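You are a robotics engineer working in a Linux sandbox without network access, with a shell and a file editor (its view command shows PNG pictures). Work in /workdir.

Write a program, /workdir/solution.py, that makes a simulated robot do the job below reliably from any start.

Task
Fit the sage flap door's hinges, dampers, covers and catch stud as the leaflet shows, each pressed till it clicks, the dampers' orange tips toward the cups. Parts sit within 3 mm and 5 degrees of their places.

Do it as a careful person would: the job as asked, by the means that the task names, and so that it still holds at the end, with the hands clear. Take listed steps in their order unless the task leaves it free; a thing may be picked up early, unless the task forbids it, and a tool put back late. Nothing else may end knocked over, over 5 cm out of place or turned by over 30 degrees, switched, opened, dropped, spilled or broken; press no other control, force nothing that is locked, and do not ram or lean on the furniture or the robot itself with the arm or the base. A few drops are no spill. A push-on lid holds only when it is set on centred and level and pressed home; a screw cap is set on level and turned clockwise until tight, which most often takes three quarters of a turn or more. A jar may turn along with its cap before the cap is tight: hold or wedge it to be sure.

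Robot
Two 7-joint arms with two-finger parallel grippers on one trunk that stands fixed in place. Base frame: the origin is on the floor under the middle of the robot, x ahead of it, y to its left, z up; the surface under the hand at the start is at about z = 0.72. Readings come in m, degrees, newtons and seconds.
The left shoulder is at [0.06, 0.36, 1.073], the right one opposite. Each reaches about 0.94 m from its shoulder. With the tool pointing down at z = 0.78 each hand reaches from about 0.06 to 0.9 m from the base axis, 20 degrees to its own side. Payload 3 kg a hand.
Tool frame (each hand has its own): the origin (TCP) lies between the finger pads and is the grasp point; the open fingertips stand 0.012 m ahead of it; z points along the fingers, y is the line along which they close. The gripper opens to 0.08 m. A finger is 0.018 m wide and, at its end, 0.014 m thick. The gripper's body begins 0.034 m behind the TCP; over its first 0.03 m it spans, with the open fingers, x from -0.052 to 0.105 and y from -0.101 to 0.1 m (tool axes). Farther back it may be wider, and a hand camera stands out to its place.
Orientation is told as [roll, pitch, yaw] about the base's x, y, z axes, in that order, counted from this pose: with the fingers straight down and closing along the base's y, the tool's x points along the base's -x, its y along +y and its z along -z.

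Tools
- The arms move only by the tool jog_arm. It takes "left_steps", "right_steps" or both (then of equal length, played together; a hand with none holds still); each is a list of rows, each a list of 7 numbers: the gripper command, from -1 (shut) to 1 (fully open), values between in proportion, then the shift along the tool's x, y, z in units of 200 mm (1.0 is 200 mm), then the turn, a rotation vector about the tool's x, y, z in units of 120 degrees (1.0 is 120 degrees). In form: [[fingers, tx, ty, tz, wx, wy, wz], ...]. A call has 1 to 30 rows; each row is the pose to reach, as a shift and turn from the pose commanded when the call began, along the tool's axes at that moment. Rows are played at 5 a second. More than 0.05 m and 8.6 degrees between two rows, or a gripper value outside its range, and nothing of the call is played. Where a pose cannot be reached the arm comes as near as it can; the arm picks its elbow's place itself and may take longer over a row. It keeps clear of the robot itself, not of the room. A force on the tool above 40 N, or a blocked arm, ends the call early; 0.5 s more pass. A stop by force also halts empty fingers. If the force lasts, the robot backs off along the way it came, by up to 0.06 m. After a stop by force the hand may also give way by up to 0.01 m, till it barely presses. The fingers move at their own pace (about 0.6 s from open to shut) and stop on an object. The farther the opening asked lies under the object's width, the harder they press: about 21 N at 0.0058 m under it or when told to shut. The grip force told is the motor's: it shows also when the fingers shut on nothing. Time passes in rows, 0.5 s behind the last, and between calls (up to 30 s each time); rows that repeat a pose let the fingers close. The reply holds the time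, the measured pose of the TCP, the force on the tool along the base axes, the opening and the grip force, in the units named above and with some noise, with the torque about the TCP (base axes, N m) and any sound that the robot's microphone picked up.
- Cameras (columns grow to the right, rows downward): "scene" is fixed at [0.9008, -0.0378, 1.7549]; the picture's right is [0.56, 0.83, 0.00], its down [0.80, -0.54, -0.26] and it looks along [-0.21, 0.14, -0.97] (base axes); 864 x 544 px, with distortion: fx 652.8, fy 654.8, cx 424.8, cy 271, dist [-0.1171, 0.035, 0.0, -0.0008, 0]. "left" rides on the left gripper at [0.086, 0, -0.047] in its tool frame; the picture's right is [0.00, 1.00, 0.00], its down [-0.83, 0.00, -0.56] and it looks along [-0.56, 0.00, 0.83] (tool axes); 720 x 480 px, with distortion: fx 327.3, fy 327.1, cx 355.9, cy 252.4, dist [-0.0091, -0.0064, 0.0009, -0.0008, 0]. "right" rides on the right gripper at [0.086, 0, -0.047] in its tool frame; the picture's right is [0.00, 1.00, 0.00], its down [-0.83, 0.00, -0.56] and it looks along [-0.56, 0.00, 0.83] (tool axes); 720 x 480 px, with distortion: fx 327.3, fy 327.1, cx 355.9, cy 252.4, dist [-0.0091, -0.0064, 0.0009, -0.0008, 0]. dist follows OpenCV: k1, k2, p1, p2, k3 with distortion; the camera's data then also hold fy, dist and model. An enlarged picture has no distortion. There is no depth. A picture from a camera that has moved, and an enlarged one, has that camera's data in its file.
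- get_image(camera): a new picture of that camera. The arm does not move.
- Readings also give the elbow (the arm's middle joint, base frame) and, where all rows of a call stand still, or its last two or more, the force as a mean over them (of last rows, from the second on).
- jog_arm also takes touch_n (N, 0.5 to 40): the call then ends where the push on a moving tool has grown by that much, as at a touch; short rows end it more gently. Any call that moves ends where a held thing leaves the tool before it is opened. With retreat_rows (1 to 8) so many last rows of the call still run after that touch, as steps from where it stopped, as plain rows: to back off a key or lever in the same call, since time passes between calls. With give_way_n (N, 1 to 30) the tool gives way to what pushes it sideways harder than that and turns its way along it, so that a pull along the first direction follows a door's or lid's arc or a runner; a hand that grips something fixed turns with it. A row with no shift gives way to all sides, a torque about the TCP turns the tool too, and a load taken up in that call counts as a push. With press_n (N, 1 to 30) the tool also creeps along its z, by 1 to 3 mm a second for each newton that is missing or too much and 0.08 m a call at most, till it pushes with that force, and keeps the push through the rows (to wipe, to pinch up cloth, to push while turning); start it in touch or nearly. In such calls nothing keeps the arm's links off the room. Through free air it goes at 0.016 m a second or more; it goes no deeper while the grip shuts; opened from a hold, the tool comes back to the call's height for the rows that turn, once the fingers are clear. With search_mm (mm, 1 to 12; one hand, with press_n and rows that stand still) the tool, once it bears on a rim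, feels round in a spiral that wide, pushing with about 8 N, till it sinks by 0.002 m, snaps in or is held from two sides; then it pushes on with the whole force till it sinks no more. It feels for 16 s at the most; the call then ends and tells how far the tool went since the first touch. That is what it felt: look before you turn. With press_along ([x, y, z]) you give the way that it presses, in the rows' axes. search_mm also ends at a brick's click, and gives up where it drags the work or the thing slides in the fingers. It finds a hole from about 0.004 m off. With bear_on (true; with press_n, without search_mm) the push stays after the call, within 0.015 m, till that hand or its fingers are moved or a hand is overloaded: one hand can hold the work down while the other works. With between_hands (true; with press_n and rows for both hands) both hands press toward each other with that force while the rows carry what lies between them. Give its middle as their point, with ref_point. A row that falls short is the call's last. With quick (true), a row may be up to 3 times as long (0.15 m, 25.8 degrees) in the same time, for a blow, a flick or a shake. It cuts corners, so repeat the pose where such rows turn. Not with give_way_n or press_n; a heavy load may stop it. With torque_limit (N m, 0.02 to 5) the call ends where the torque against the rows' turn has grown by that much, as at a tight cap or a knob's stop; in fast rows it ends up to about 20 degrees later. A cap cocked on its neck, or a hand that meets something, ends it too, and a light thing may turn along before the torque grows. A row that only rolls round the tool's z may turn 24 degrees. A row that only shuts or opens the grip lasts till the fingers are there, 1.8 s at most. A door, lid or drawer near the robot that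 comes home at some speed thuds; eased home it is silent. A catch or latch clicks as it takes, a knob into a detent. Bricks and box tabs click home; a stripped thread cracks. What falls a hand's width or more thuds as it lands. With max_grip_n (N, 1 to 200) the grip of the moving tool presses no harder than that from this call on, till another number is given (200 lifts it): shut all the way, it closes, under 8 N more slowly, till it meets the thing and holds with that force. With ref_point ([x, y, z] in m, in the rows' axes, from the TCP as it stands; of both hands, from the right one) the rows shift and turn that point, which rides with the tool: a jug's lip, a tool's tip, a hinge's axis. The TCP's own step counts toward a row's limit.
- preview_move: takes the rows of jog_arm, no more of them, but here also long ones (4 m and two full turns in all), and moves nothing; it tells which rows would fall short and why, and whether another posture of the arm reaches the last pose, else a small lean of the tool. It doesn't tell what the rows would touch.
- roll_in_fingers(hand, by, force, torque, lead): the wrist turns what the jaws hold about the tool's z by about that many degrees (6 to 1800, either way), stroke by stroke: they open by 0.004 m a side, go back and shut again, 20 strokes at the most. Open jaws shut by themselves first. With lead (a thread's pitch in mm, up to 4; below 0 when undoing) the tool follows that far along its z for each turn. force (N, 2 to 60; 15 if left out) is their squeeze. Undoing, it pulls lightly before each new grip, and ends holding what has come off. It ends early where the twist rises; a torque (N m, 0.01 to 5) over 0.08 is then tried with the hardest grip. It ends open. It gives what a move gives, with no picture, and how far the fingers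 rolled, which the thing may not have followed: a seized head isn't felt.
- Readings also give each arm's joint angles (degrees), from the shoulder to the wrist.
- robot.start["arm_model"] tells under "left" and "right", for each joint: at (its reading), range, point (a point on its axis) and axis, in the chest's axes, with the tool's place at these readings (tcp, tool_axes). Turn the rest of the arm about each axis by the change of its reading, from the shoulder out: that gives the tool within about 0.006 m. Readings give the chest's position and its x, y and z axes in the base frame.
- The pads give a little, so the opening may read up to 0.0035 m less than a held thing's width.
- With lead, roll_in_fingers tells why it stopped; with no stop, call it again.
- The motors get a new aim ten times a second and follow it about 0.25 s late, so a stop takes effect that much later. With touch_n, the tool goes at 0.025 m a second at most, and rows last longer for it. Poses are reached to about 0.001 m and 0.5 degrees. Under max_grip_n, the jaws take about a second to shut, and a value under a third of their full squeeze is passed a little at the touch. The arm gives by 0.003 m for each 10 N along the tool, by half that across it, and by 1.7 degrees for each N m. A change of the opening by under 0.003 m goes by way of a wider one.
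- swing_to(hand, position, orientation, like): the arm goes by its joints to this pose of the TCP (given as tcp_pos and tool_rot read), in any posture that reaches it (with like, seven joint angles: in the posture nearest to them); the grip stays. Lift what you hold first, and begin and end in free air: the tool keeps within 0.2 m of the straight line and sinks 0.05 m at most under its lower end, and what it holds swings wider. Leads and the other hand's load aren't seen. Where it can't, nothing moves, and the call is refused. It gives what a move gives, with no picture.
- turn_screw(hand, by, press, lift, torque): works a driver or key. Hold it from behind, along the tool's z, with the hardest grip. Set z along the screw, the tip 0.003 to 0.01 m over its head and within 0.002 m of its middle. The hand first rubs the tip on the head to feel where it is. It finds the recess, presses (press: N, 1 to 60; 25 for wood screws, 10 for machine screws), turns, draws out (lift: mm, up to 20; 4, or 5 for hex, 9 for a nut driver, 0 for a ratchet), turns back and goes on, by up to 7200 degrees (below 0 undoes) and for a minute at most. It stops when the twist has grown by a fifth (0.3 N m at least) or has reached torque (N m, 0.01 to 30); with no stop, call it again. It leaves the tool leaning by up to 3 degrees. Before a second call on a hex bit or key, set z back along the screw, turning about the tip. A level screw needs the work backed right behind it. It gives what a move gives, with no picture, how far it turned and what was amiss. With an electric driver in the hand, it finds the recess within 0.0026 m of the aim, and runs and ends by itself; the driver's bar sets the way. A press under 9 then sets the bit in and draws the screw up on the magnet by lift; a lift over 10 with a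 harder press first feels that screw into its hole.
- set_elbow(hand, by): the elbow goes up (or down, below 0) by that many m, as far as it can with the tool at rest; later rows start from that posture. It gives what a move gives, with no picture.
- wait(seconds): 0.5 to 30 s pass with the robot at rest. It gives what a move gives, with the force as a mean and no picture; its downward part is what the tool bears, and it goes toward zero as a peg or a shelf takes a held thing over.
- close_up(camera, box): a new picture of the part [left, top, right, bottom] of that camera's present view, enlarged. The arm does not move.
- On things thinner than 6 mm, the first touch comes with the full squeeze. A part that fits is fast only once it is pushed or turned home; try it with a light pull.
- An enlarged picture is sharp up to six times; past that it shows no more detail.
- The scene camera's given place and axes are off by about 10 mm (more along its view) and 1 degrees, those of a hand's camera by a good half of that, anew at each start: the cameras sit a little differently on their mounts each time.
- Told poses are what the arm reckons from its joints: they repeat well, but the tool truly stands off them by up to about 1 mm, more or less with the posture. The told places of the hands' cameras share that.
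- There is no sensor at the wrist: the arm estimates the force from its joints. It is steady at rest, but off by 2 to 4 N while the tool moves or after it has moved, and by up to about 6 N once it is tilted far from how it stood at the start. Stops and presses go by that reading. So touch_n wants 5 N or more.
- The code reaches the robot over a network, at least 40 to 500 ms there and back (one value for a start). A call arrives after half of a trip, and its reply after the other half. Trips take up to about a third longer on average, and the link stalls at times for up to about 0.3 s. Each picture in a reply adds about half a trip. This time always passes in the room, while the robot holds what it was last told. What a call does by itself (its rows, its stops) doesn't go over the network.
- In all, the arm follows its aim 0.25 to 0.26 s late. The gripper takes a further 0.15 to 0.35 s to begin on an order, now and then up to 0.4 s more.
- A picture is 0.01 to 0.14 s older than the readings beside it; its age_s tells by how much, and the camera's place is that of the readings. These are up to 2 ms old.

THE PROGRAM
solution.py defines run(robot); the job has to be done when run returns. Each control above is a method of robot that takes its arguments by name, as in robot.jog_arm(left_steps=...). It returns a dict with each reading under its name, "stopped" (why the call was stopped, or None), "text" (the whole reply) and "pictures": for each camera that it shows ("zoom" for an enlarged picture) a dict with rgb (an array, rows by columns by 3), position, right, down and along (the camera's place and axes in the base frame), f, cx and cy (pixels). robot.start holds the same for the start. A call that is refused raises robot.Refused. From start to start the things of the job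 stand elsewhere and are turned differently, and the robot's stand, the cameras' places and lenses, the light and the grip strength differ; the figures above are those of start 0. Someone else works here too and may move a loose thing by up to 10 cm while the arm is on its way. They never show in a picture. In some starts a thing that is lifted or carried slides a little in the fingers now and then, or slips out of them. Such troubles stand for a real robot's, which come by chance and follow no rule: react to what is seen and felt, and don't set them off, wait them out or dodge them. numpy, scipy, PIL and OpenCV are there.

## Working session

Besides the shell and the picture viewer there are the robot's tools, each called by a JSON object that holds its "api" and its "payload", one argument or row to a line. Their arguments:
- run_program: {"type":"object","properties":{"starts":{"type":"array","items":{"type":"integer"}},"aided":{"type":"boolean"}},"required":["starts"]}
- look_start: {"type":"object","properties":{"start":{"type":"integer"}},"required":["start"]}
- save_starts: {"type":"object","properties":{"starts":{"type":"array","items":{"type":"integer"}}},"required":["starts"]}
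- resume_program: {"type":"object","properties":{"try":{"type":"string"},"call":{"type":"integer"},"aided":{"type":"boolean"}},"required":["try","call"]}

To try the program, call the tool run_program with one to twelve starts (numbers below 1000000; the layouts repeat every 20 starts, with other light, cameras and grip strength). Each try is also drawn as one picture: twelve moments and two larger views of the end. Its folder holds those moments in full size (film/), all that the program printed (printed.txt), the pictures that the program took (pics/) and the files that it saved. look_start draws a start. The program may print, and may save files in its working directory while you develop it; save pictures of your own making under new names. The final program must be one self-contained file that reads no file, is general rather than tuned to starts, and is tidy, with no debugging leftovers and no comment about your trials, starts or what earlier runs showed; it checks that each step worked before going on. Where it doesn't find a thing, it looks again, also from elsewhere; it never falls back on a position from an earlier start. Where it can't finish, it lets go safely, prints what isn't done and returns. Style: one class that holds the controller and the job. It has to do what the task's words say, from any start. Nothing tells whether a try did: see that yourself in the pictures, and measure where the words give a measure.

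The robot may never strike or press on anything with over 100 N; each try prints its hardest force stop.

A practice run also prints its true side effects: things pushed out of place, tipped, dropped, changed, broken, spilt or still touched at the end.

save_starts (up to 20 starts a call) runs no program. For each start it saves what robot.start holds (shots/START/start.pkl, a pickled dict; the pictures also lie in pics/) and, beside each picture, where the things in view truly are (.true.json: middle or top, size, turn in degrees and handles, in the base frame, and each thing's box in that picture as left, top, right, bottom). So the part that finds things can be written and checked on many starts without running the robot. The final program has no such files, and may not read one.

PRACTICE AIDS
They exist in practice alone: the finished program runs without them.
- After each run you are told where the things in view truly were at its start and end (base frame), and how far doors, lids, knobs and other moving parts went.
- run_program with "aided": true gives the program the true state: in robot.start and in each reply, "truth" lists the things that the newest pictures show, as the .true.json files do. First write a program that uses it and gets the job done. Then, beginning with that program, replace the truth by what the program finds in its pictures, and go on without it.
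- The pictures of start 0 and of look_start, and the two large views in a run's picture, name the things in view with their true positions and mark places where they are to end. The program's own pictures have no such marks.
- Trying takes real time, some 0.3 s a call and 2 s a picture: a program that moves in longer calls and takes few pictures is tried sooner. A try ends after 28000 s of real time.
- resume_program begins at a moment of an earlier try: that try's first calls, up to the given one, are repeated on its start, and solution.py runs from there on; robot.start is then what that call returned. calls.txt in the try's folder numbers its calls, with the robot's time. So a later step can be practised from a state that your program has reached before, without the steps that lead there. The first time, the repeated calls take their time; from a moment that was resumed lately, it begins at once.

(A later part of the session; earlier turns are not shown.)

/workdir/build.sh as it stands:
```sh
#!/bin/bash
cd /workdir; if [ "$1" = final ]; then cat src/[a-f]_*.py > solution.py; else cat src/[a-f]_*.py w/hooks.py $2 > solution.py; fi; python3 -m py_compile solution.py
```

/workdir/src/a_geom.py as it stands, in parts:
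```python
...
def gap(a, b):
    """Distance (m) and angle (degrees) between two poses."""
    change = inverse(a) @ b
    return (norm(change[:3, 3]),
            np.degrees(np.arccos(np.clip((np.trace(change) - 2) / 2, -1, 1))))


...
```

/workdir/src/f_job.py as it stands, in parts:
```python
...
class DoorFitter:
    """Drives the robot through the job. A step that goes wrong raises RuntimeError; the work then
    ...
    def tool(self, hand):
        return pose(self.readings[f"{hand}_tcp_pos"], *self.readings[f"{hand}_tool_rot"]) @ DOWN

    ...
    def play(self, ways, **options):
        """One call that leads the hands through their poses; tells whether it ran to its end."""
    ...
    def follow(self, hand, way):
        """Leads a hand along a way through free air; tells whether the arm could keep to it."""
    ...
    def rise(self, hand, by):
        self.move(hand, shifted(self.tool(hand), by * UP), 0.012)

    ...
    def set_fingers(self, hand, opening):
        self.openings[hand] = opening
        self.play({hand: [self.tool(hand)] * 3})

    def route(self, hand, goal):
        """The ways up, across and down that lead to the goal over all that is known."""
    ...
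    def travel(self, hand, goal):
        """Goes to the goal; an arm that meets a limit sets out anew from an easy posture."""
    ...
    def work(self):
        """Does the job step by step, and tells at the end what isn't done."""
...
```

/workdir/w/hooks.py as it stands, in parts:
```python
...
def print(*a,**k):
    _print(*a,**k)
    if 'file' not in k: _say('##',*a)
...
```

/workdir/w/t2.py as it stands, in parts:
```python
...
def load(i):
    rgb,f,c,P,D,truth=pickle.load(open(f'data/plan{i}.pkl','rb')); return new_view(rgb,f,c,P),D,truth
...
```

```bash
cd /workdir && cat src/a_geom.py
```

```text
"""Fits the hinges, dampers, covers and catch stud of the flap door.

Things are found by laying the edges of their shapes on the pictures: roughly with the scene
camera, then closely with the camera of the hand that works on them.
"""
import contextlib
import functools
import itertools
from types import SimpleNamespace

import cv2
import numpy as np
from numpy.linalg import norm
from scipy.spatial import KDTree
from scipy.spatial.transform import Rotation

MM = 0.001
UP = np.array([0.0, 0.0, 1.0])


# ---------------------------------------------------------------- poses (4 x 4 matrices)

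def pose(position=(0, 0, 0), roll=0.0, pitch=0.0, yaw=0.0):
    matrix = np.eye(4)
    matrix[:3, :3] = Rotation.from_euler("xyz", [roll, pitch, yaw], degrees=True).as_matrix()
    matrix[:3, 3] = position
    return matrix


def twist(vector):
    """The pose given by a shift (m) and a rotation vector (rad)."""
    matrix = np.eye(4)
    matrix[:3, :3] = cv2.Rodrigues(np.asarray(vector[3:], float))[0]
    matrix[:3, 3] = vector[:3]
    return matrix


def untwist(matrix):
    return np.r_[matrix[:3, 3], Rotation.from_matrix(matrix[:3, :3]).as_rotvec()]


def inverse(matrix):
    result = np.eye(4)
    result[:3, :3] = matrix[:3, :3].T
    result[:3, 3] = -matrix[:3, :3].T @ matrix[:3, 3]
    return result


def apply(matrix, points):
    return np.asarray(points, float) @ matrix[:3, :3].T + matrix[:3, 3]


def shifted(matrix, by):
    result = matrix.copy()
    result[:3, 3] += by
    return result


def raised(matrix, height):
    """Lifted to that height, unless it is higher already."""
    return shifted(matrix, max(0, height - matrix[2, 3]) * UP)


def turned(matrix, degrees):
    """Turned about the upright line through its origin."""
    result = matrix.copy()
    result[:3, :3] = pose(yaw=degrees)[:3, :3] @ matrix[:3, :3]
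    return result


def between(a, b, share):
    return a @ twist(share * untwist(inverse(a) @ b))


def wrapped(degrees, middle):
    """The same direction, told within half a turn of middle."""
    return middle + (degrees - middle + 180) % 360 - 180


def angles_of(matrix):
    """Roll, pitch and yaw in degrees."""
    return Rotation.from_matrix(matrix[:3, :3]).as_euler("xyz", degrees=True)


def yaw_of(matrix):
    return np.degrees(np.arctan2(matrix[1, 0] - matrix[0, 1], matrix[0, 0] + matrix[1, 1]))


def tilt_of(matrix):
    return np.degrees(np.arccos(np.clip(matrix[2, 2], -1, 1)))


def gap(a, b):
    """Distance (m) and angle (degrees) between two poses."""
    change = inverse(a) @ b
    return (norm(change[:3, 3]),
            np.degrees(np.arccos(np.clip((np.trace(change) - 2) / 2, -1, 1))))


def near(a, b, distance, degrees):
    return bool(np.all(np.less(gap(a, b), (distance, degrees))))


def unit(vectors):
    vectors = np.asarray(vectors, float)
    return vectors / np.maximum(norm(vectors, axis=-1, keepdims=True), 1e-12)


def disc(radius, step, first=(1, 0, 0), second=(0, 1, 0)):
    """Shifts that fill a disc."""
    line = np.arange(-round(radius / step), round(radius / step) + 1) * step
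    a, b = (v.ravel() for v in np.meshgrid(line, line))
    shifts = np.outer(a, first) + np.outer(b, second)
    return shifts[np.hypot(a, b) <= radius + step / 2]


# ---------------------------------------------------------------- shapes

def new_shape(spacing=1.5):
    """Convex pieces, given in mm, with sample points along the edges that a camera can see."""
    return SimpleNamespace(
        spacing=spacing,
        samples=np.zeros((0, 15)),  # point, tangent, two face normals, fillet, crease, piece
        solids=[],                  # normals and offsets of the faces of each piece
        corners=[])                 # vertices of each piece


def add_edge(shape, start, end, first, second, fillet=0.0, crease=True, piece=None):
    count = max(1, round(norm(end - start) / shape.spacing))
    points = start + np.outer((np.arange(count) + 0.5) / count, end - start)
    rest = np.r_[unit(end - start), unit(first), unit(second), fillet * MM, crease,
                 len(shape.solids) if piece is None else piece]
    shape.samples = np.vstack([shape.samples, np.c_[points * MM, np.tile(rest, (count, 1))]])


def add_solid(shape, vertices, normals):
    shape.corners.append(vertices * MM)
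    shape.solids.append((normals, (vertices @ normals.T).max(0) * MM))


def add_prism(shape, section, span, axis=2, fillet=0.0, creases=True, outlined=True):
    """A convex section, in the two other axes, drawn out along an axis."""
    along = np.eye(3)[axis]
    ring = np.insert(np.array(section, float), axis, 0, axis=1)
    faces = unit(np.cross(np.roll(ring, -1, 0) - ring, along))
    faces *= np.sign(faces[0] @ (ring[0] - ring.mean(0)))
    before = np.roll(faces, 1, 0)
    core = ring - fillet * (faces + before) / (1 + (faces * before).sum(1, keepdims=True))
    low, high = core + along * (min(span) + fillet), core + along * (max(span) - fillet)
    for k in range(len(ring) if outlined else 0):
        add_edge(shape, low[k], high[k], before[k], faces[k], fillet, creases)
        add_edge(shape, low[k - 1], low[k], before[k], -along, fillet, creases)
        add_edge(shape, high[k - 1], high[k], before[k], along, fillet, creases)
    add_solid(shape, np.vstack([ring + along * end for end in span]),
              np.vstack([faces, along, -along]))


def add_box(shape, x, y, z, **options):
    add_prism(shape, [(x[0], y[0]), (x[1], y[0]), (x[1], y[1]), (x[0], y[1])], z, **options)


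def add_lathe(shape, origin, profile, axis=2, facets=24):
    """A turned piece; profile holds (height, radius) pairs from the bottom to the top."""
    w, u, v = np.roll(np.eye(3), -axis, axis=0)

    def radial(k):
        return u * np.cos(2 * np.pi * k / facets) + v * np.sin(2 * np.pi * k / facets)

    def point(level, k):
        return np.asarray(origin) + w * profile[level][0] + radial(k) * profile[level][1]

    def normal(band, k):
        if band < 0 or band == len(profile) - 1:
            return -w if band < 0 else w
        rise, widening = np.subtract(profile[band + 1], profile[band])
        return unit(radial(k) * rise - w * widening)

    places = list(itertools.product(range(len(profile)), range(facets)))
    for level, k in places:
        add_edge(shape, point(level, k), point(level, k + 1),
                 normal(level - 1, k + 0.5), normal(level, k + 0.5), crease=False)
        if level + 1 < len(profile):
            add_edge(shape, point(level, k), point(level + 1, k),
                     normal(level, k - 0.5), normal(level, k + 0.5), crease=False)
    add_solid(shape, np.array([point(*place) for place in places]),
              np.array([w, -w] + [radial(k * facets / 12) for k in range(12)]))


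def add_hole(shape, centre, radius, facets=24):
    """The rim of a hole in a level face."""
    angles = 2 * np.pi * np.arange(facets + 1) / facets
    rim = np.c_[np.cos(angles), np.sin(angles), 0 * angles] * radius
    for a, b in zip(rim, rim[1:]):
        add_edge(shape, centre + a, centre + b, UP, -a - b, piece=-1)


def merged(things):
    """One shape made of these (shape, pose) pairs."""
    whole = new_shape()
    for shape, at in things:
        samples = shape.samples.copy()
        samples[:, :12] = (samples[:, :12].reshape(-1, 4, 3) @ at[:3, :3].T).reshape(-1, 12)
        samples[:, :3] += at[:3, 3]
        samples[samples[:, 14] >= 0, 14] += len(whole.solids)
        whole.samples = np.vstack([whole.samples, samples])
        for piece, (normals, _) in zip(shape.corners, shape.solids):
            add_solid(whole, apply(at, piece) / MM, normals @ at[:3, :3].T)
    return whole


def corners(shape, at):
    return apply(at, np.vstack(shape.corners))


def hides(shape, points, eye, owners=-1):
    """Which points lie behind one of the pieces, seen from eye; all in the shape's frame."""
    rays = unit(eye - points)
    hidden = np.zeros(len(points), bool)
    for piece, (normals, offsets) in enumerate(shape.solids):
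        room = offsets - 0.15 * MM - points @ normals.T
        rate = rays @ normals.T
        rate[np.abs(rate) < 1e-9] = 1e-9
        enter = np.where(rate < 0, room / rate, 0).max(1)
        leave = np.where(rate > 0, room / rate, np.inf).min(1)
        hidden |= (np.maximum(enter, 0) < leave) & (owners != piece)
    return hidden


def outline(shape, eye):
    """Points and tangents of the edge samples that show toward eye, in the shape's frame."""
    point, tangent, first, second = np.split(shape.samples[:, :12], 4, axis=1)
    fillet, crease, piece = shape.samples[:, 12:].T
    ray = unit(eye - point)
    a, b = (first * ray).sum(1), (second * ray).sum(1)
    rim = a * b <= 0
    bulge = np.where(rim[:, None], first * np.abs(b)[:, None] + second * np.abs(a)[:, None],
                     first + second)
    point = point + unit(bulge) * fillet[:, None]
    shown = np.flatnonzero(rim | ((a > 0) & (crease > 0)))
    shown = shown[~hides(shape, point[shown], eye, piece[shown])]
    return point[shown], tangent[shown]


def resting(shape, roll, pitch, height):
    """The shape's pose where it lies, turned like this, on a level plane at that height."""
    at = pose(roll=roll, pitch=pitch)
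    points = corners(shape, at)
    return shifted(at, np.r_[-(points.min(0) + points.max(0))[:2] / 2, height - points[:, 2].min()])


# ---------------------------------------------------------------- pictures

def new_view(rgb, f, centre, camera, cover=()):
    """An undistorted picture; cover holds (shape, pose) of what may stand in the way."""
    return SimpleNamespace(rgb=rgb, f=f, centre=np.array(centre, float), pose=camera,
                           size=np.array(rgb.shape[1::-1]), cover=list(cover), slopes={}, maps={})


def camera_of(picture):
    axes = np.array([picture["right"], picture["down"], picture["along"]]).T
    camera = pose(picture["position"])
    camera[:3, :3] = Rotation.from_matrix(axes).as_matrix()
    return camera


def project(view, points):
    local = apply(inverse(view.pose), points)
    return view.centre + view.f * local[..., :2] / np.maximum(local[..., 2:], 1e-3)


def scale(view, point):
    """Pixels to the metre at that point."""
    return view.f / max(apply(inverse(view.pose), point)[2], 1e-3)


def inside(view, pixels, margin=3):
    return ((pixels > margin) & (pixels < view.size - 1 - margin)).all(-1)


def ground(view, pixels, height):
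    """Where the rays through these pixels meet a level plane."""
    flat = (np.asarray(pixels, float) - view.centre) / view.f
    rays = np.concatenate([flat, np.ones_like(flat[..., :1])], -1) @ view.pose[:3, :3].T
    return view.pose[:3, 3] + rays * (height - view.pose[2, 3]) / rays[..., 2:]


def crop(view, points, margin):
    """The part of a view that shows these points, with a margin (m) round them."""
    pixels, rim = project(view, points), margin * scale(view, points.mean(0))
    low = np.clip(pixels.min(0) - rim, 0, view.size - 8).astype(int)
    high = np.clip(pixels.max(0) + rim, low + 8, view.size).astype(int)
    return new_view(view.rgb[low[1]:high[1], low[0]:high[0]], view.f, view.centre - low,
                    view.pose, view.cover)


def plan_view(views, middle, radius, grain):
    """Views taken from one point, joined and turned to look straight down; grain is the size of
    a pixel on the bench. What none of them shows is black."""
    eye, size = views[0].pose[:3, 3], round(2 * radius / grain)
    plan = new_view(np.zeros((size, size, 3), np.uint8), (eye[2] - middle[2]) / grain,
                    size / 2 - (middle - eye)[:2] * [1, -1] / grain, pose(eye, roll=180),
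                    views[0].cover)

    def rays(view):
        lens = np.array([[view.f, 0, view.centre[0]], [0, view.f, view.centre[1]], [0, 0, 1]])
        return view.pose[:3, :3] @ np.linalg.inv(lens)

    for view in views:
        cv2.warpPerspective(np.maximum(view.rgb, 1), np.linalg.solve(rays(view), rays(plan)),
                            (size, size), plan.rgb, cv2.INTER_LINEAR | cv2.WARP_INVERSE_MAP,
                            cv2.BORDER_TRANSPARENT)
    return plan


def piece_hull(view, piece, at):
    return cv2.convexHull(np.int32(np.round(project(view, apply(at, piece)))))


def silhouette(view, things, margin=0.0):
    """The pixels that show these (shape, pose) pairs or lie within margin (m) of them."""
    mask = np.zeros(view.rgb.shape[:2], np.uint8)
    for shape, at in things:
        rim = round(2 * margin * scale(view, at[:3, 3]))
        for piece in shape.corners:
            hull = piece_hull(view, piece, at)
            cv2.fillConvexPoly(mask, hull, 1)
            if rim:
                cv2.polylines(mask, [hull], True, 1, rim)
    return mask > 0


def slopes_of(view, blur):
    """Slopes of brightness and of two colour differences, and the light level around."""
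    blur = max(1.0, 2 ** (round(2 * np.log2(blur)) / 2))
    if blur not in view.slopes:
        red, green, blue = cv2.split(view.rgb.astype(np.float32))
        grey = (red + green + blue) / 3
        planes = cv2.merge([grey, 1.3 * (red - blue), 2.0 * (green - (red + blue) / 2)])
        planes = cv2.GaussianBlur(planes, (0, 0), blur) * (2.5 * blur / 8)
        level = cv2.blur(grey, (2 * round(2 * blur) + 3,) * 2) + 14
        view.slopes[blur] = cv2.Sobel(planes, -1, 1, 0), cv2.Sobel(planes, -1, 0, 1), level
    return view.slopes[blur]


def crispness(gx, gy, nx, ny):
    """The slope across a normal, less that along it."""
    across, along = (np.sqrt(np.einsum("...k,...k->...", g, g))
                     for g in (gx * nx + gy * ny, gy * nx - gx * ny))
    return np.maximum(across - along, 0)


def edge_maps(view, blur):
    """For each of twelve normals, a thinned map of how much each place looks like such an edge."""
    thin = max(1, int(blur))
    if thin not in view.maps:
        gx, gy, level = (plane[::thin, ::thin] for plane in slopes_of(view, blur))
        values = [crispness(gx, gy, np.float32(np.cos(angle)), np.float32(np.sin(angle)))
                  for angle in np.arange(12) * np.pi / 12]
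        view.maps[thin] = np.array([np.pad(v / (v + 0.25 * level), (0, 1)) for v in values])
    return view.maps[thin], thin


def edges(view, shape, at):
    """The shape's visible edge samples: points (own frame), pixels and normals."""
    eye = view.pose[:3, 3]
    points, tangents = outline(shape, apply(inverse(at), eye))
    world = apply(at, points)
    pixels = project(view, world)
    along = project(view, apply(at, points + 1e-4 * tangents)) - pixels
    keep = inside(view, pixels) & (norm(along, axis=1) > 0.3e-4 * scale(view, at[:3, 3]))
    for other, where in view.cover:
        back = inverse(where)
        keep &= ~hides(other, apply(back, world), apply(back, eye))
    return points[keep], pixels[keep], unit(along[keep, ::-1] * [-1, 1])


def match(view, shape, at, reach):
    """Pairs each visible edge sample with the likeliest picture edge within reach (m). Gives the
    samples, the planes through the camera and those edges, and how clear the edges are."""
    points, pixels, normals = edges(view, shape, at)
    if not len(points):
        return points, np.zeros((0, 3)), np.zeros(0)
    span = max(reach * scale(view, apply(at, points.mean(0))), 2.5)
    tries = np.linspace(-span, span, 25)
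    where = np.float32(pixels[:, None] + tries[:, None] * normals[:, None])
    gx, gy, level = (cv2.remap(plane, where, None, cv2.INTER_LINEAR)
                     for plane in slopes_of(view, span / 6))
    value = crispness(gx, gy, *np.float32(normals.T[..., None, None]))
    value = value / np.maximum(level.mean(1, keepdims=True), 14)
    before, here, after = value[:, :-2], value[:, 1:-1], value[:, 2:]
    worth = (here > before) * (here >= after) * here / (here + 0.15)
    best = (worth * np.exp(-1.5 * (tries[1:-1] / span) ** 2)).argmax(1)
    before, here, after, worth = (v[np.arange(len(best)), best]
                                  for v in (before, here, after, worth))
    fine = np.clip(0.5 * (after - before) / np.maximum(2 * here - before - after, 1e-6), -1, 1)
    found = pixels + (tries[best + 1] + fine * (tries[1] - tries[0]))[:, None] * normals
    return points, np.c_[normals, -(normals * (found - view.centre)).sum(1) / view.f], worth


def misfit(relative, points, planes):
    """How far (m) the samples lie off their planes, and the slopes of that by the shape's pose."""
    own = planes @ relative[:3, :3]
    return (planes * apply(relative, points)).sum(1), np.c_[own, np.cross(points, own)]


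def weights(off, worth, reach):
    return worth ** 2 / (1 + (off / (0.35 * reach)) ** 2) / reach ** 2


def firmness(shift, turn, frame=np.eye(4)):
    """The weight of a belief that a pose is off by no more than these mm and degrees along and
    about the axes of frame."""
    axes = np.kron(np.eye(2), frame[:3, :3])
    return axes @ np.diag(np.r_[np.multiply(shift, MM), np.radians(turn)] ** -2.0) @ axes.T


def agreement(view, shape, at, within=0.5 * MM):
    """How well the shape's edges lie on edges of the picture, from 0 to 1."""
    points, planes, worth = match(view, shape, at, 2.5 * within)
    off = misfit(inverse(view.pose) @ at, points, planes)[0]
    return (worth * np.exp(-0.5 * (off / within) ** 2)).sum() / max(len(worth), 25)


def closedness(view, shape, at):
    """1 where the picture has edges on all sides of the shape, 0 where one side has none."""
    points, planes, worth = match(view, shape, at, 1.75 * MM)
    pixels, normals = project(view, apply(at, points)), planes[:, :2]
    outward = np.sign((normals * (pixels - pixels.sum(0) / max(len(pixels), 1))).sum(1))
    angles = np.arange(8) * np.pi / 4
    flanks = (normals @ [np.cos(angles), np.sin(angles)]).T * outward > 0.85
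    return min([1] + [worth[flank].mean() / 0.3 for flank in flanks if flank.sum() > 7])


def fit(views, shape, guess, firm, reaches):
    """Moves the shape till its edges lie on the pictures' edges; reaches are in mm."""
    at, axes = guess, np.kron(np.eye(2), guess[:3, :3])
    firm = axes.T @ firm @ axes
    for reach in np.repeat(reaches, 2) * MM:
        matches = [match(view, shape, at, reach) for view in views]
        for _ in range(3):
            normal, pull = firm.copy(), firm @ untwist(inverse(guess) @ at)
            for view, (points, planes, worth) in zip(views, matches):
                off, slopes = misfit(inverse(view.pose) @ at, points, planes)
                weight = weights(off, worth, reach)
                normal += slopes.T @ (slopes * weight[:, None])
                pull += slopes.T @ (weight * off)
            at = at @ twist(-np.linalg.solve(normal, pull))
    return at


def calibrated(views, seen, door, shape):
    """Makes views from a hand camera agree, given the shape's pose as each one shows it. Gives the
    correction of the camera's place and the shape's true pose."""
    told, guess, correction = [view.pose for view in views], door, np.eye(4)
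    firm = np.zeros((12, 12))
    firm[:6, :6], firm[6:, 6:] = firmness((50, 50, 0.3), (0.3, 0.3, 5)), firmness([10] * 3, [1] * 3)
    for reach in np.array([3, 2, 2, 1.4, 1.4, 1]) * MM:
        matches = [match(view, shape, at, reach) for view, at in zip(views, seen)]
        for step in range(6):
            normal = firm.copy()
            pull = firm @ np.r_[untwist(inverse(guess) @ door), untwist(correction)]
            for camera, (points, planes, worth) in zip(told, matches):
                relative = inverse(camera @ correction) @ door
                off, slopes = misfit(relative, points, planes)
                slopes = np.c_[slopes, -planes, np.cross(planes, apply(relative, points))]
                weight = weights(off * (step > 1), worth, reach)
                normal += slopes.T @ (slopes * weight[:, None])
                pull += slopes.T @ (weight * off)
            change = -np.linalg.solve(normal, pull)
            door, correction = door @ twist(change[:6]), correction @ twist(change[6:])
        seen = [door] * len(views)
        for view, camera in zip(views, told):
            view.pose = camera @ correction
    return correction, door


def shift_scores(view, shape, at, shifts, step):
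    """How much of the shape's edges lies near edges of the picture, for each shift."""
    _, pixels, normals = edges(view, shape, at)
    if len(pixels) < 15:
        return np.zeros(len(shifts))
    some = np.linspace(0, len(pixels) - 1, min(len(pixels), 150)).astype(int)
    maps, thin = edge_maps(view, 0.55 * step * scale(view, at[:3, 3]))
    middle = apply(at, shape.corners[0].mean(0))
    moved = project(view, middle + shifts) - project(view, middle)
    column, row = (np.clip(np.int32(np.rint(np.float32(pixels[some, k, None] / thin)
                                            + np.float32(moved[:, k] / thin))),
                           -1, maps.shape[2 - k] - 1) for k in (0, 1))
    normal = np.rint(np.arctan2(*normals[some].T[::-1]) * 12 / np.pi).astype(int) % 12
    return maps[normal[:, None], row, column].mean(0)


def scan(views, shape, guesses, shifts, step):
    """Scores and poses of the best places for each guess among shifts that lie step (m) apart."""
    ranked = []
    for at in guesses:
        score = sum(shift_scores(view, shape, at, shifts, step) for view in views)
        for _ in range(2 * score.any()):
            best = score.argmax()
            ranked.append((score[best], shifted(at, shifts[best])))
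            score[norm(shifts - shifts[best], axis=1) < 2.5 * step] = 0
    return ranked


def leading(ranked, count, step):
    """The best poses of a scan that aren't much the same."""
    chosen = []
    for _, at in sorted(ranked, key=lambda entry: -entry[0]):
        if not any(near(at, other, 2 * step, 16) for other in chosen):
            chosen.append(at)
            if len(chosen) == count:
                break
    return chosen


def best_fit(views, shape, guesses, firm, reaches=(3, 2, 1.4, 1, 0.7)):
    """The best of the fits from several guesses: its agreement and its pose."""
    fits = [fit(views, shape, guess, firm, reaches) for guess in guesses]
    marks = [np.mean([agreement(view, shape, at, 0.7 * reaches[-1] * MM) for view in views])
             for at in fits]
    return max(zip(marks, fits), key=lambda entry: entry[0], default=(0.0, None))


def locate(view, shape, guesses, shifts, firm):
    """The agreement and the pose of a shape that lies within these shifts of one of the guesses,
    most likely at the first."""
    ranked = sorted(scan([view], shape, guesses, shifts, 1.5 * MM), key=lambda entry: -entry[0])
    expected = best_fit([view], shape, guesses[:1], firm)
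    found = best_fit([view], shape, [at for _, at in ranked[:8]], firm)
    return found if found[0] > expected[0] + 0.04 else expected
```

```bash
cd /workdir && ./build.sh; du -sh runs; df -h . | tail -1
```

```text
20G	runs
/dev/vda        252G   22G   60G  27% /
```

{"api": "run_program", "payload": {
  "starts": [242,251,255,259,260,262,265,271]
}}

```text
start 242: the program ran to its end; ended at 900 s after 431 calls; force stops 0; side effects: none; picture: runs/045_start242/film.png
truly, at the start (base frame, m): sage flap door middle [0.702, -0.058, 0.731], turned -43.0 degrees; press-in hinge middle [0.383, -0.032, 0.733], turned 50.0 degrees; soft-close damper middle [0.678, -0.306, 0.731], turned 38.0 degrees; arm cover middle [0.553, -0.161, 0.727], turned -14.0 degrees; press-in hinge middle [0.52, 0.174, 0.746], turned -45.0 degrees; soft-close damper middle [0.753, -0.294, 0.731], turned -149.0 degrees; arm cover middle [0.48, -0.019, 0.729], turned 137.0 degrees; catch stud middle [0.54, -0.075, 0.73], turned -161.0 degrees; flap door leaflet middle [0.823, 0.238, 0.794], turned -41.0 degrees
truly, at the end (base frame, m): sage flap door middle [0.672, -0.066, 0.731], turned -70.0 degrees; press-in hinge middle [0.804, -0.142, 0.749], turned -71.0 degrees; soft-close damper middle [0.714, 0.071, 0.768], turned -70.0 degrees; arm cover middle [0.829, -0.133, 0.762], turned -70.0 degrees; press-in hinge middle [0.727, 0.075, 0.749], turned -70.0 degrees; soft-close damper middle [0.791, -0.146, 0.768], turned -71.0 degrees; arm cover middle [0.752, 0.084, 0.762], turned 110.0 degrees; catch stud middle [0.614, -0.087, 0.741], turned -172.0 degrees
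Setback: the damper isn't where it was seen.
Setback: the hinge slipped out of the fingers.
All parts are fitted.
clicks 7 real 812s cpu 186s

start 251: the program ran to its end; ended at 902 s after 418 calls; force stops 0; side effects: none; picture: runs/045_start251/film.png
truly, at the start (base frame, m): sage flap door middle [0.764, -0.04, 0.731], turned -44.0 degrees; press-in hinge middle [0.499, 0.082, 0.746], turned -45.0 degrees; soft-close damper middle [0.507, -0.061, 0.731], turned -16.0 degrees; arm cover middle [0.625, -0.098, 0.729], turned 163.0 degrees; press-in hinge middle [0.591, 0.174, 0.746], turned -45.0 degrees; soft-close damper middle [0.541, -0.131, 0.731], turned 160.0 degrees; arm cover middle [0.723, -0.217, 0.727], turned 70.0 degrees; catch stud middle [0.398, 0.022, 0.73], turned 87.0 degrees; flap door leaflet middle [0.944, 0.2, 0.794], turned -49.0 degrees
truly, at the end (base frame, m): sage flap door middle [0.69, -0.103, 0.731], turned -68.0 degrees; press-in hinge middle [0.738, 0.04, 0.749], turned -68.0 degrees; soft-close damper middle [0.812, -0.178, 0.768], turned -68.0 degrees; arm cover middle [0.763, 0.05, 0.762], turned 112.0 degrees; press-in hinge middle [0.825, -0.172, 0.749], turned -68.0 degrees; soft-close damper middle [0.726, 0.035, 0.768], turned -68.0 degrees; arm cover middle [0.849, -0.162, 0.762], turned 112.0 degrees; catch stud middle [0.632, -0.127, 0.741], turned 79.0 degrees
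Setback: the damper isn't where it was seen.
All parts are fitted.
clicks 7 real 783s cpu 141s

start 255: the program ran to its end; ended at 664 s after 318 calls; force stops 0; side effects: none; picture: runs/045_start255/film.png
truly, at the start (base frame, m): sage flap door middle [0.613, -0.042, 0.731], turned -51.0 degrees; press-in hinge middle [0.393, 0.117, 0.746], turned -45.0 degrees; soft-close damper middle [0.489, -0.167, 0.731], turned -151.0 degrees; arm cover middle [0.553, -0.195, 0.727], turned 149.0 degrees; press-in hinge middle [0.485, 0.209, 0.746], turned -45.0 degrees; soft-close damper middle [0.414, -0.052, 0.731], turned -123.0 degrees; arm cover middle [0.571, -0.249, 0.727], turned 29.0 degrees; catch stud middle [0.28, 0.06, 0.73], turned -75.0 degrees; flap door leaflet middle [0.852, 0.174, 0.794], turned -44.0 degrees
truly, at the end (base frame, m): sage flap door middle [0.613, -0.042, 0.731], turned -51.0 degrees; press-in hinge middle [0.617, 0.11, 0.749], turned -51.0 degrees; soft-close damper middle [0.752, -0.077, 0.768], turned -51.0 degrees; arm cover middle [0.637, 0.127, 0.762], turned 129.0 degrees; press-in hinge middle [0.762, -0.068, 0.749], turned -51.0 degrees; soft-close damper middle [0.606, 0.101, 0.768], turned -51.0 degrees; arm cover middle [0.783, -0.051, 0.762], turned 129.0 degrees; catch stud middle [0.565, -0.081, 0.741], turned -66.0 degrees
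Setback: the damper isn't where it was seen.
All parts are fitted.
clicks 7 real 595s cpu 99s

start 259: the program ran to its end; ended at 581 s after 289 calls; force stops 0; side effects: none; picture: runs/045_start259/film.png
truly, at the start (base frame, m): sage flap door middle [0.631, 0.012, 0.731], turned -48.0 degrees; press-in hinge middle [0.358, 0.153, 0.746], turned -45.0 degrees; soft-close damper middle [0.494, -0.133, 0.731], turned -129.0 degrees; arm cover middle [0.512, -0.067, 0.727], turned -70.0 degrees; press-in hinge middle [0.45, 0.244, 0.746], turned -45.0 degrees; soft-close damper middle [0.374, -0.015, 0.731], turned -109.0 degrees; arm cover middle [0.582, -0.21, 0.727], turned 142.0 degrees; catch stud middle [0.458, -0.024, 0.73], turned -151.0 degrees; flap door leaflet middle [0.881, 0.215, 0.794], turned -53.0 degrees; surge cartridge middle [0.905, -0.219, 0.732], turned -45.0 degrees
truly, at the end (base frame, m): sage flap door middle [0.631, 0.012, 0.731], turned -48.0 degrees; press-in hinge middle [0.628, 0.164, 0.749], turned -48.0 degrees; soft-close damper middle [0.772, -0.016, 0.768], turned -48.0 degrees; arm cover middle [0.647, 0.182, 0.762], turned -48.0 degrees; press-in hinge middle [0.782, -0.007, 0.749], turned -48.0 degrees; soft-close damper middle [0.618, 0.155, 0.768], turned -48.0 degrees; arm cover middle [0.801, 0.011, 0.762], turned 132.0 degrees; catch stud middle [0.585, -0.029, 0.741], turned -138.0 degrees
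All parts are fitted.
clicks 7 real 539s cpu 84s

start 260: the program ran to its end; ended at 827 s after 368 calls; force stops 0; side effects: none; picture: runs/045_start260/film.png
truly, at the start (base frame, m): sage flap door middle [0.725, 0.0, 0.731], turned -41.0 degrees; press-in hinge middle [0.464, 0.117, 0.746], turned -45.0 degrees; soft-close damper middle [0.555, -0.079, 0.731], turned -133.0 degrees; arm cover middle [0.451, -0.039, 0.727], turned -19.0 degrees; press-in hinge middle [0.556, 0.209, 0.746], turned -45.0 degrees; soft-close damper middle [0.584, -0.149, 0.731], turned -127.0 degrees; arm cover middle [0.76, -0.252, 0.727], turned -15.0 degrees; catch stud middle [0.347, 0.055, 0.73], turned -108.0 degrees
truly, at the end (base frame, m): sage flap door middle [0.689, -0.03, 0.731], turned -68.0 degrees; press-in hinge middle [0.737, 0.115, 0.749], turned -68.0 degrees; soft-close damper middle [0.724, 0.109, 0.768], turned -67.0 degrees; arm cover middle [0.848, -0.088, 0.762], turned -67.0 degrees; press-in hinge middle [0.824, -0.098, 0.749], turned -68.0 degrees; soft-close damper middle [0.811, -0.104, 0.768], turned -68.0 degrees; arm cover middle [0.761, 0.125, 0.762], turned -68.0 degrees; catch stud middle [0.631, -0.053, 0.741], turned -125.0 degrees
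All parts are fitted.
clicks 7 real 711s cpu 121s

start 262: the program ran to its end; ended at 751 s after 355 calls; force stops 0; side effects: none; picture: runs/045_start262/film.png
truly, at the start (base frame, m): sage flap door middle [0.702, -0.058, 0.731], turned -43.0 degrees; press-in hinge middle [0.383, -0.032, 0.733], turned 50.0 degrees; soft-close damper middle [0.678, -0.306, 0.731], turned 38.0 degrees; arm cover middle [0.553, -0.161, 0.727], turned -14.0 degrees; press-in hinge middle [0.52, 0.174, 0.746], turned -45.0 degrees; soft-close damper middle [0.753, -0.294, 0.731], turned -149.0 degrees; arm cover middle [0.48, -0.019, 0.729], turned 137.0 degrees; catch stud middle [0.54, -0.075, 0.73], turned -161.0 degrees; flap door leaflet middle [0.823, 0.238, 0.794], turned -41.0 degrees
truly, at the end (base frame, m): sage flap door middle [0.673, -0.058, 0.731], turned -66.0 degrees; press-in hinge middle [0.81, -0.123, 0.749], turned -66.0 degrees; soft-close damper middle [0.705, 0.082, 0.768], turned -66.0 degrees; arm cover middle [0.742, 0.098, 0.762], turned -65.0 degrees; press-in hinge middle [0.718, 0.087, 0.749], turned -66.0 degrees; soft-close damper middle [0.798, -0.129, 0.768], turned -66.0 degrees; arm cover middle [0.834, -0.112, 0.762], turned 114.0 degrees; catch stud middle [0.617, -0.083, 0.741], turned -168.0 degrees
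Setback: the cover isn't where it was seen.
All parts are fitted.
clicks 7 real 655s cpu 120s

start 265: the program ran to its end; ended at 861 s after 439 calls; force stops 0; side effects: none; picture: runs/045_start265/film.png
truly, at the start (base frame, m): sage flap door middle [0.775, -0.061, 0.731], turned -53.0 degrees; press-in hinge middle [0.545, -0.078, 0.733], turned 48.0 degrees; soft-close damper middle [0.355, 0.059, 0.731], turned 71.0 degrees; arm cover middle [0.431, -0.006, 0.727], turned -149.0 degrees; press-in hinge middle [0.607, 0.162, 0.735], turned 5.0 degrees; soft-close damper middle [0.507, 0.003, 0.731], turned 150.0 degrees; arm cover middle [0.587, -0.181, 0.727], turned 44.0 degrees; catch stud middle [0.426, 0.237, 0.73], turned 158.0 degrees; flap door leaflet middle [0.938, 0.216, 0.794], turned -53.0 degrees
truly, at the end (base frame, m): sage flap door middle [0.708, -0.092, 0.731], turned -75.0 degrees; press-in hinge middle [0.833, -0.178, 0.749], turned -75.0 degrees; soft-close damper middle [0.82, -0.181, 0.768], turned -75.0 degrees; arm cover middle [0.8, 0.052, 0.762], turned -75.0 degrees; press-in hinge middle [0.775, 0.045, 0.749], turned -75.0 degrees; soft-close damper middle [0.762, 0.041, 0.768], turned -75.0 degrees; arm cover middle [0.859, -0.171, 0.762], turned 105.0 degrees; catch stud middle [0.648, -0.107, 0.741], turned 52.0 degrees
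Setback: the damper slipped out of the fingers.
All parts are fitted.
clicks 7 real 729s cpu 135s

start 271: the program ran to its end; ended at 1074 s after 451 calls; force stops 0; side effects: none; picture: runs/045_start271/film.png
truly, at the start (base frame, m): sage flap door middle [0.764, -0.04, 0.731], turned -44.0 degrees; press-in hinge middle [0.499, 0.082, 0.746], turned -45.0 degrees; soft-close damper middle [0.507, -0.061, 0.731], turned -16.0 degrees; arm cover middle [0.625, -0.098, 0.729], turned 163.0 degrees; press-in hinge middle [0.591, 0.174, 0.746], turned -45.0 degrees; soft-close damper middle [0.541, -0.131, 0.731], turned 160.0 degrees; arm cover middle [0.723, -0.217, 0.727], turned 70.0 degrees; catch stud middle [0.398, 0.022, 0.73], turned 87.0 degrees; flap door leaflet middle [0.944, 0.2, 0.794], turned -49.0 degrees
truly, at the end (base frame, m): sage flap door middle [0.684, -0.103, 0.731], turned -71.0 degrees; press-in hinge middle [0.741, 0.037, 0.749], turned -71.0 degrees; soft-close damper middle [0.728, 0.033, 0.768], turned -72.0 degrees; arm cover middle [0.766, 0.046, 0.762], turned 108.0 degrees; press-in hinge middle [0.815, -0.181, 0.749], turned -71.0 degrees; soft-close damper middle [0.802, -0.185, 0.768], turned -71.0 degrees; arm cover middle [0.839, -0.172, 0.762], turned 109.0 degrees; catch stud middle [0.625, -0.123, 0.741], turned 75.0 degrees
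All parts are fitted.
clicks 7 real 953s cpu 208s
```

View /workdir/runs/045_start271/film.png

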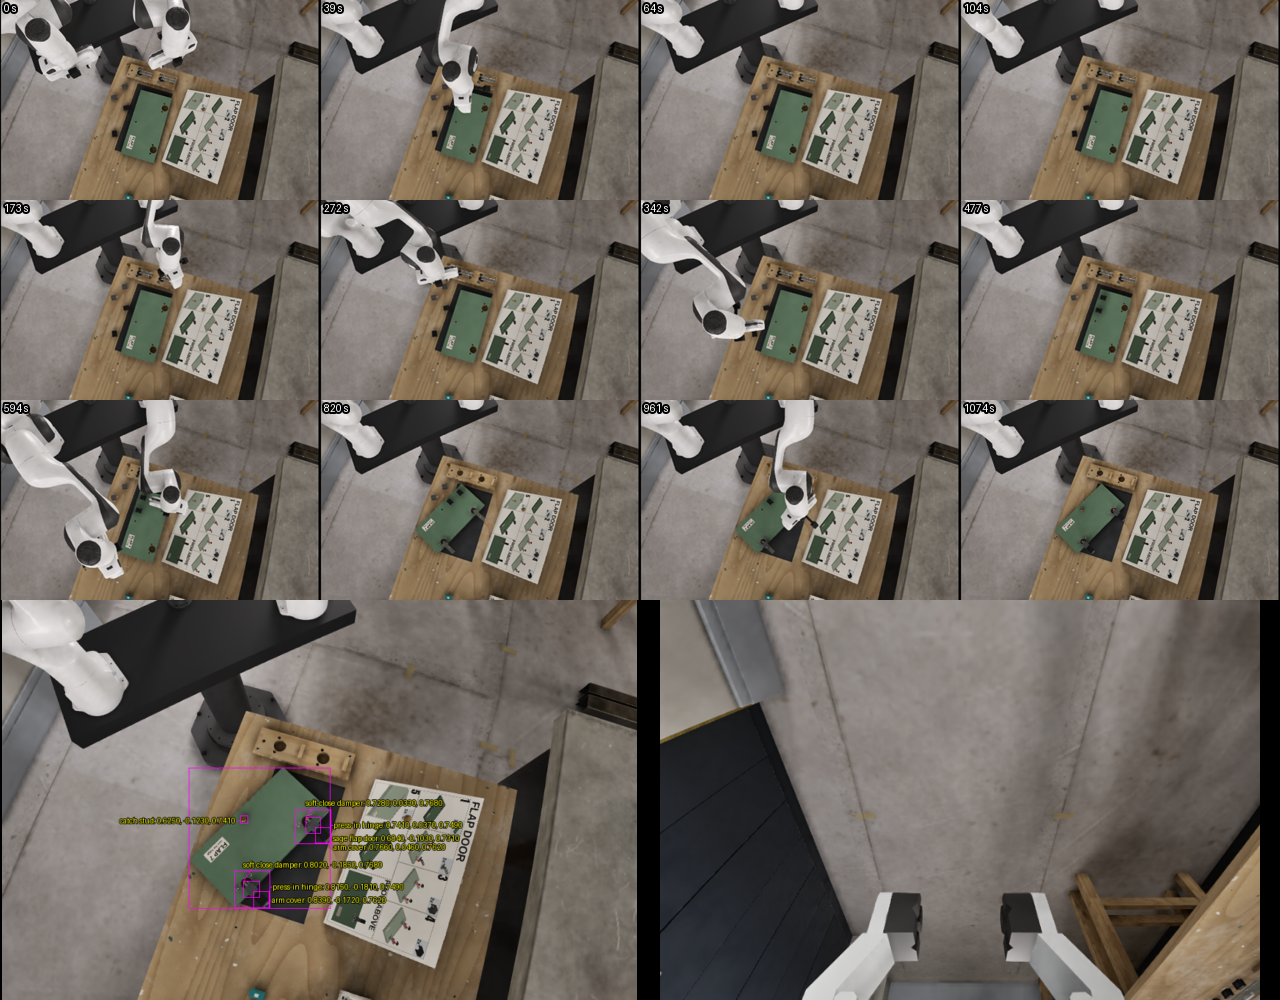

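```bash
cd /workdir && cat w/x10.py; grep -h -B12 "slipped out" runs/04[35]_*/log.txt | grep "held thing left\|slipped\|line_up\|take\|put_down" | cut -c1-150 | head -30
```

```text
def run(robot):
    t=time.time(); f=DoorFitter(robot); f.troubles=(RuntimeError,robot.Refused); w=f.world
    rng=np.random.default_rng(int(abs(robot.start['left_tcp_pos'][0])*1e4+abs(robot.start['right_tcp_pos'][1])*1e4+robot.start['pictures']['scene']['f']*10))
    line_up=f.line_up; left={'damper','cover'}; forced=[0]
    def lu(seat):
        load=f.load
        if load.part.kind in left and len(open_sites(w,load.part.kind))==1:
            left.discard(load.part.kind); home=line_up(seat); f.rise(load.hand,0.012)
            off=np.array([rng.choice([-1,1])*0.03,0.025*(load.part.kind=='damper'),0])
            f.follow(load.hand,straight(f.tool(load.hand),shifted(f.tool(load.hand),w.door[:3,:3]@off),0.02))
            f.load=None; f.set_fingers(load.hand,load.grasp.width+0.012); f.rise(load.hand,0.03); f.load=load
            print('%.0f DROP'%f.readings['time_s'],load.part.kind,end=' '); f.set_fingers(load.hand,0)
        return line_up(seat)
    f.line_up=lu; adv=f.advance
    def ad():
        if len(w.done)==5 and not forced[0] and not w.slide:
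            forced[0]=1
            for x in (85,-85,145,-145):
                w.slide=door_move(w,SimpleNamespace(kind='cover',at=w.door@pose((x*MM,0.11,-0.01))))
                if w.slide: print('%.0f FORCED'%f.readings['time_s'],_fmt(w.door),_fmt(w.slide.goal)); break
        adv()
    f.advance=ad; sd=f.slide_door
    def sl():
        goal=w.slide.goal; ff=all(h.closed for h in w.slide.holds.values()); d=gap(w.door,goal)[0]; sd(); print('slide %.0f'%(d*1e3),ff,'off %.1f mm %.1f deg'%(gap(goal,w.door)[0]*1e3,gap(goal,w.door)[1]))
    f.slide_door=sl
    try: f.work()
    except Exception: print(traceback.format_exc()[-900:])
    print('clicks',f.clicks,'real %.0fs cpu %.0fs'%(time.time()-t,time.process_time()))
 245.4 take damper[556.5 -55.2 728.3 | 0.4 0.0 43.2] left cost 1.4 grasp [0.0 0.0 10.0 | 0.0 0.0 -90.0] open 36
 257.2 put_down [635.7 78.2 749.5 | 0.0 0.0 -44.9]
 260.7      play left 14 {} left [-32.9 -64.8   0.5] 41.5deg z 790.0 F [0.1, 0.6, -0.7] w 0.0 stopped in row 9 (left hand): the held thing left the to
 260.7 ## Setback: the damper slipped out of the fingers.
 724.5 take cover[815.6 -181.6 730.5 | -0.1 -0.1 -22.6] right cost 1.2 grasp [0.0 0.0 7.9 | 0.0 -20.0 90.0] open 36
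 732.2 line_up [115.0 125.2 23.3 | -0.0 0.0 -0.0]
 733.7 ## Setback: the cover slipped out of the fingers.
 591.6 take hinge[406.8 -52.3 736.6 | -18.6 0.6 50.8] right cost 0.4 grasp [0.0 16.0 22.4 | 0.0 -10.0 90.0] open 30
 599.9 line_up [115.0 68.5 0.0 | 0.0 0.0 0.0]
 603.5      play right 10 {} left [-82.7  17.8   0.5] 25.0deg z 799.0 F [0.4, -0.5, -1.3] w 0.0 stopped in row 8 (right hand): the held thing left the
 603.5 ## Setback: the hinge slipped out of the fingers.
 533.0 take damper[341.3 45.5 728.2 | -0.4 -0.1 71.3] right cost 2.0 grasp [0.0 0.0 12.9 | 0.0 -20.0 90.0] open 36
 540.2 line_up [115.0 91.4 23.3 | 0.0 0.0 0.0]
 544.6      play right 12 {} left [-32.1  13.6  -1.1] 9.5deg z 810.7 F [-1.1, -1.3, 0.1] w 0.0 stopped in row 12 (right hand): the held thing left the
 544.6 ## Setback: the damper slipped out of the fingers.
```

```bash
cd /workdir && cat > w/x11.py <<'E'
import warnings; warnings.simplefilter('ignore')
def run(robot):
    t=time.time(); f=DoorFitter(robot); f.troubles=(RuntimeError,robot.Refused); w=f.world
    rng=np.random.default_rng(int(abs(robot.start['left_tcp_pos'][0])*1e4+abs(robot.start['right_tcp_pos'][1])*1e4+robot.start['pictures']['scene']['f']*10))
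    left={'damper':1,'cover':2,'stud':1,'hinge':0}; travel=f.travel
    def tr(hand,goal):
        if f.load and f.load.hand==hand and left[f.load.part.kind] and goal[2,3]<0.88 and gap(f.tool(hand),goal)[0]>0.05 and f.tool(hand)[2,3]<0.88 and (rng.random()<0.7 or f.load.part.kind=='stud'):
            left[f.load.part.kind]-=1; way=[T for leg in f.route(hand,goal) for T in leg]; k=int(np.clip(len(way)*rng.random()**0.5,1,len(way)-1)); load=f.load
            f.follow(hand,way[:k]); f.load=None; f.openings[hand]=load.grasp.width+0.012; f.play({hand:way[k:k+4]+way[k:k+4][-1:]*2}); f.rise(hand,0.03); f.load=load
            print('%.0f DROP'%f.readings['time_s'],load.part.kind,end=' '); f.set_fingers(hand,0)
        travel(hand,goal)
    f.travel=tr
    try: f.work()
    except Exception: print(traceback.format_exc()[-900:])
    print('clicks',f.clicks,'real %.0fs cpu %.0fs'%(time.time()-t,time.process_time()))
E
./build.sh dev w/x11.py
```

```text
(no output)
```

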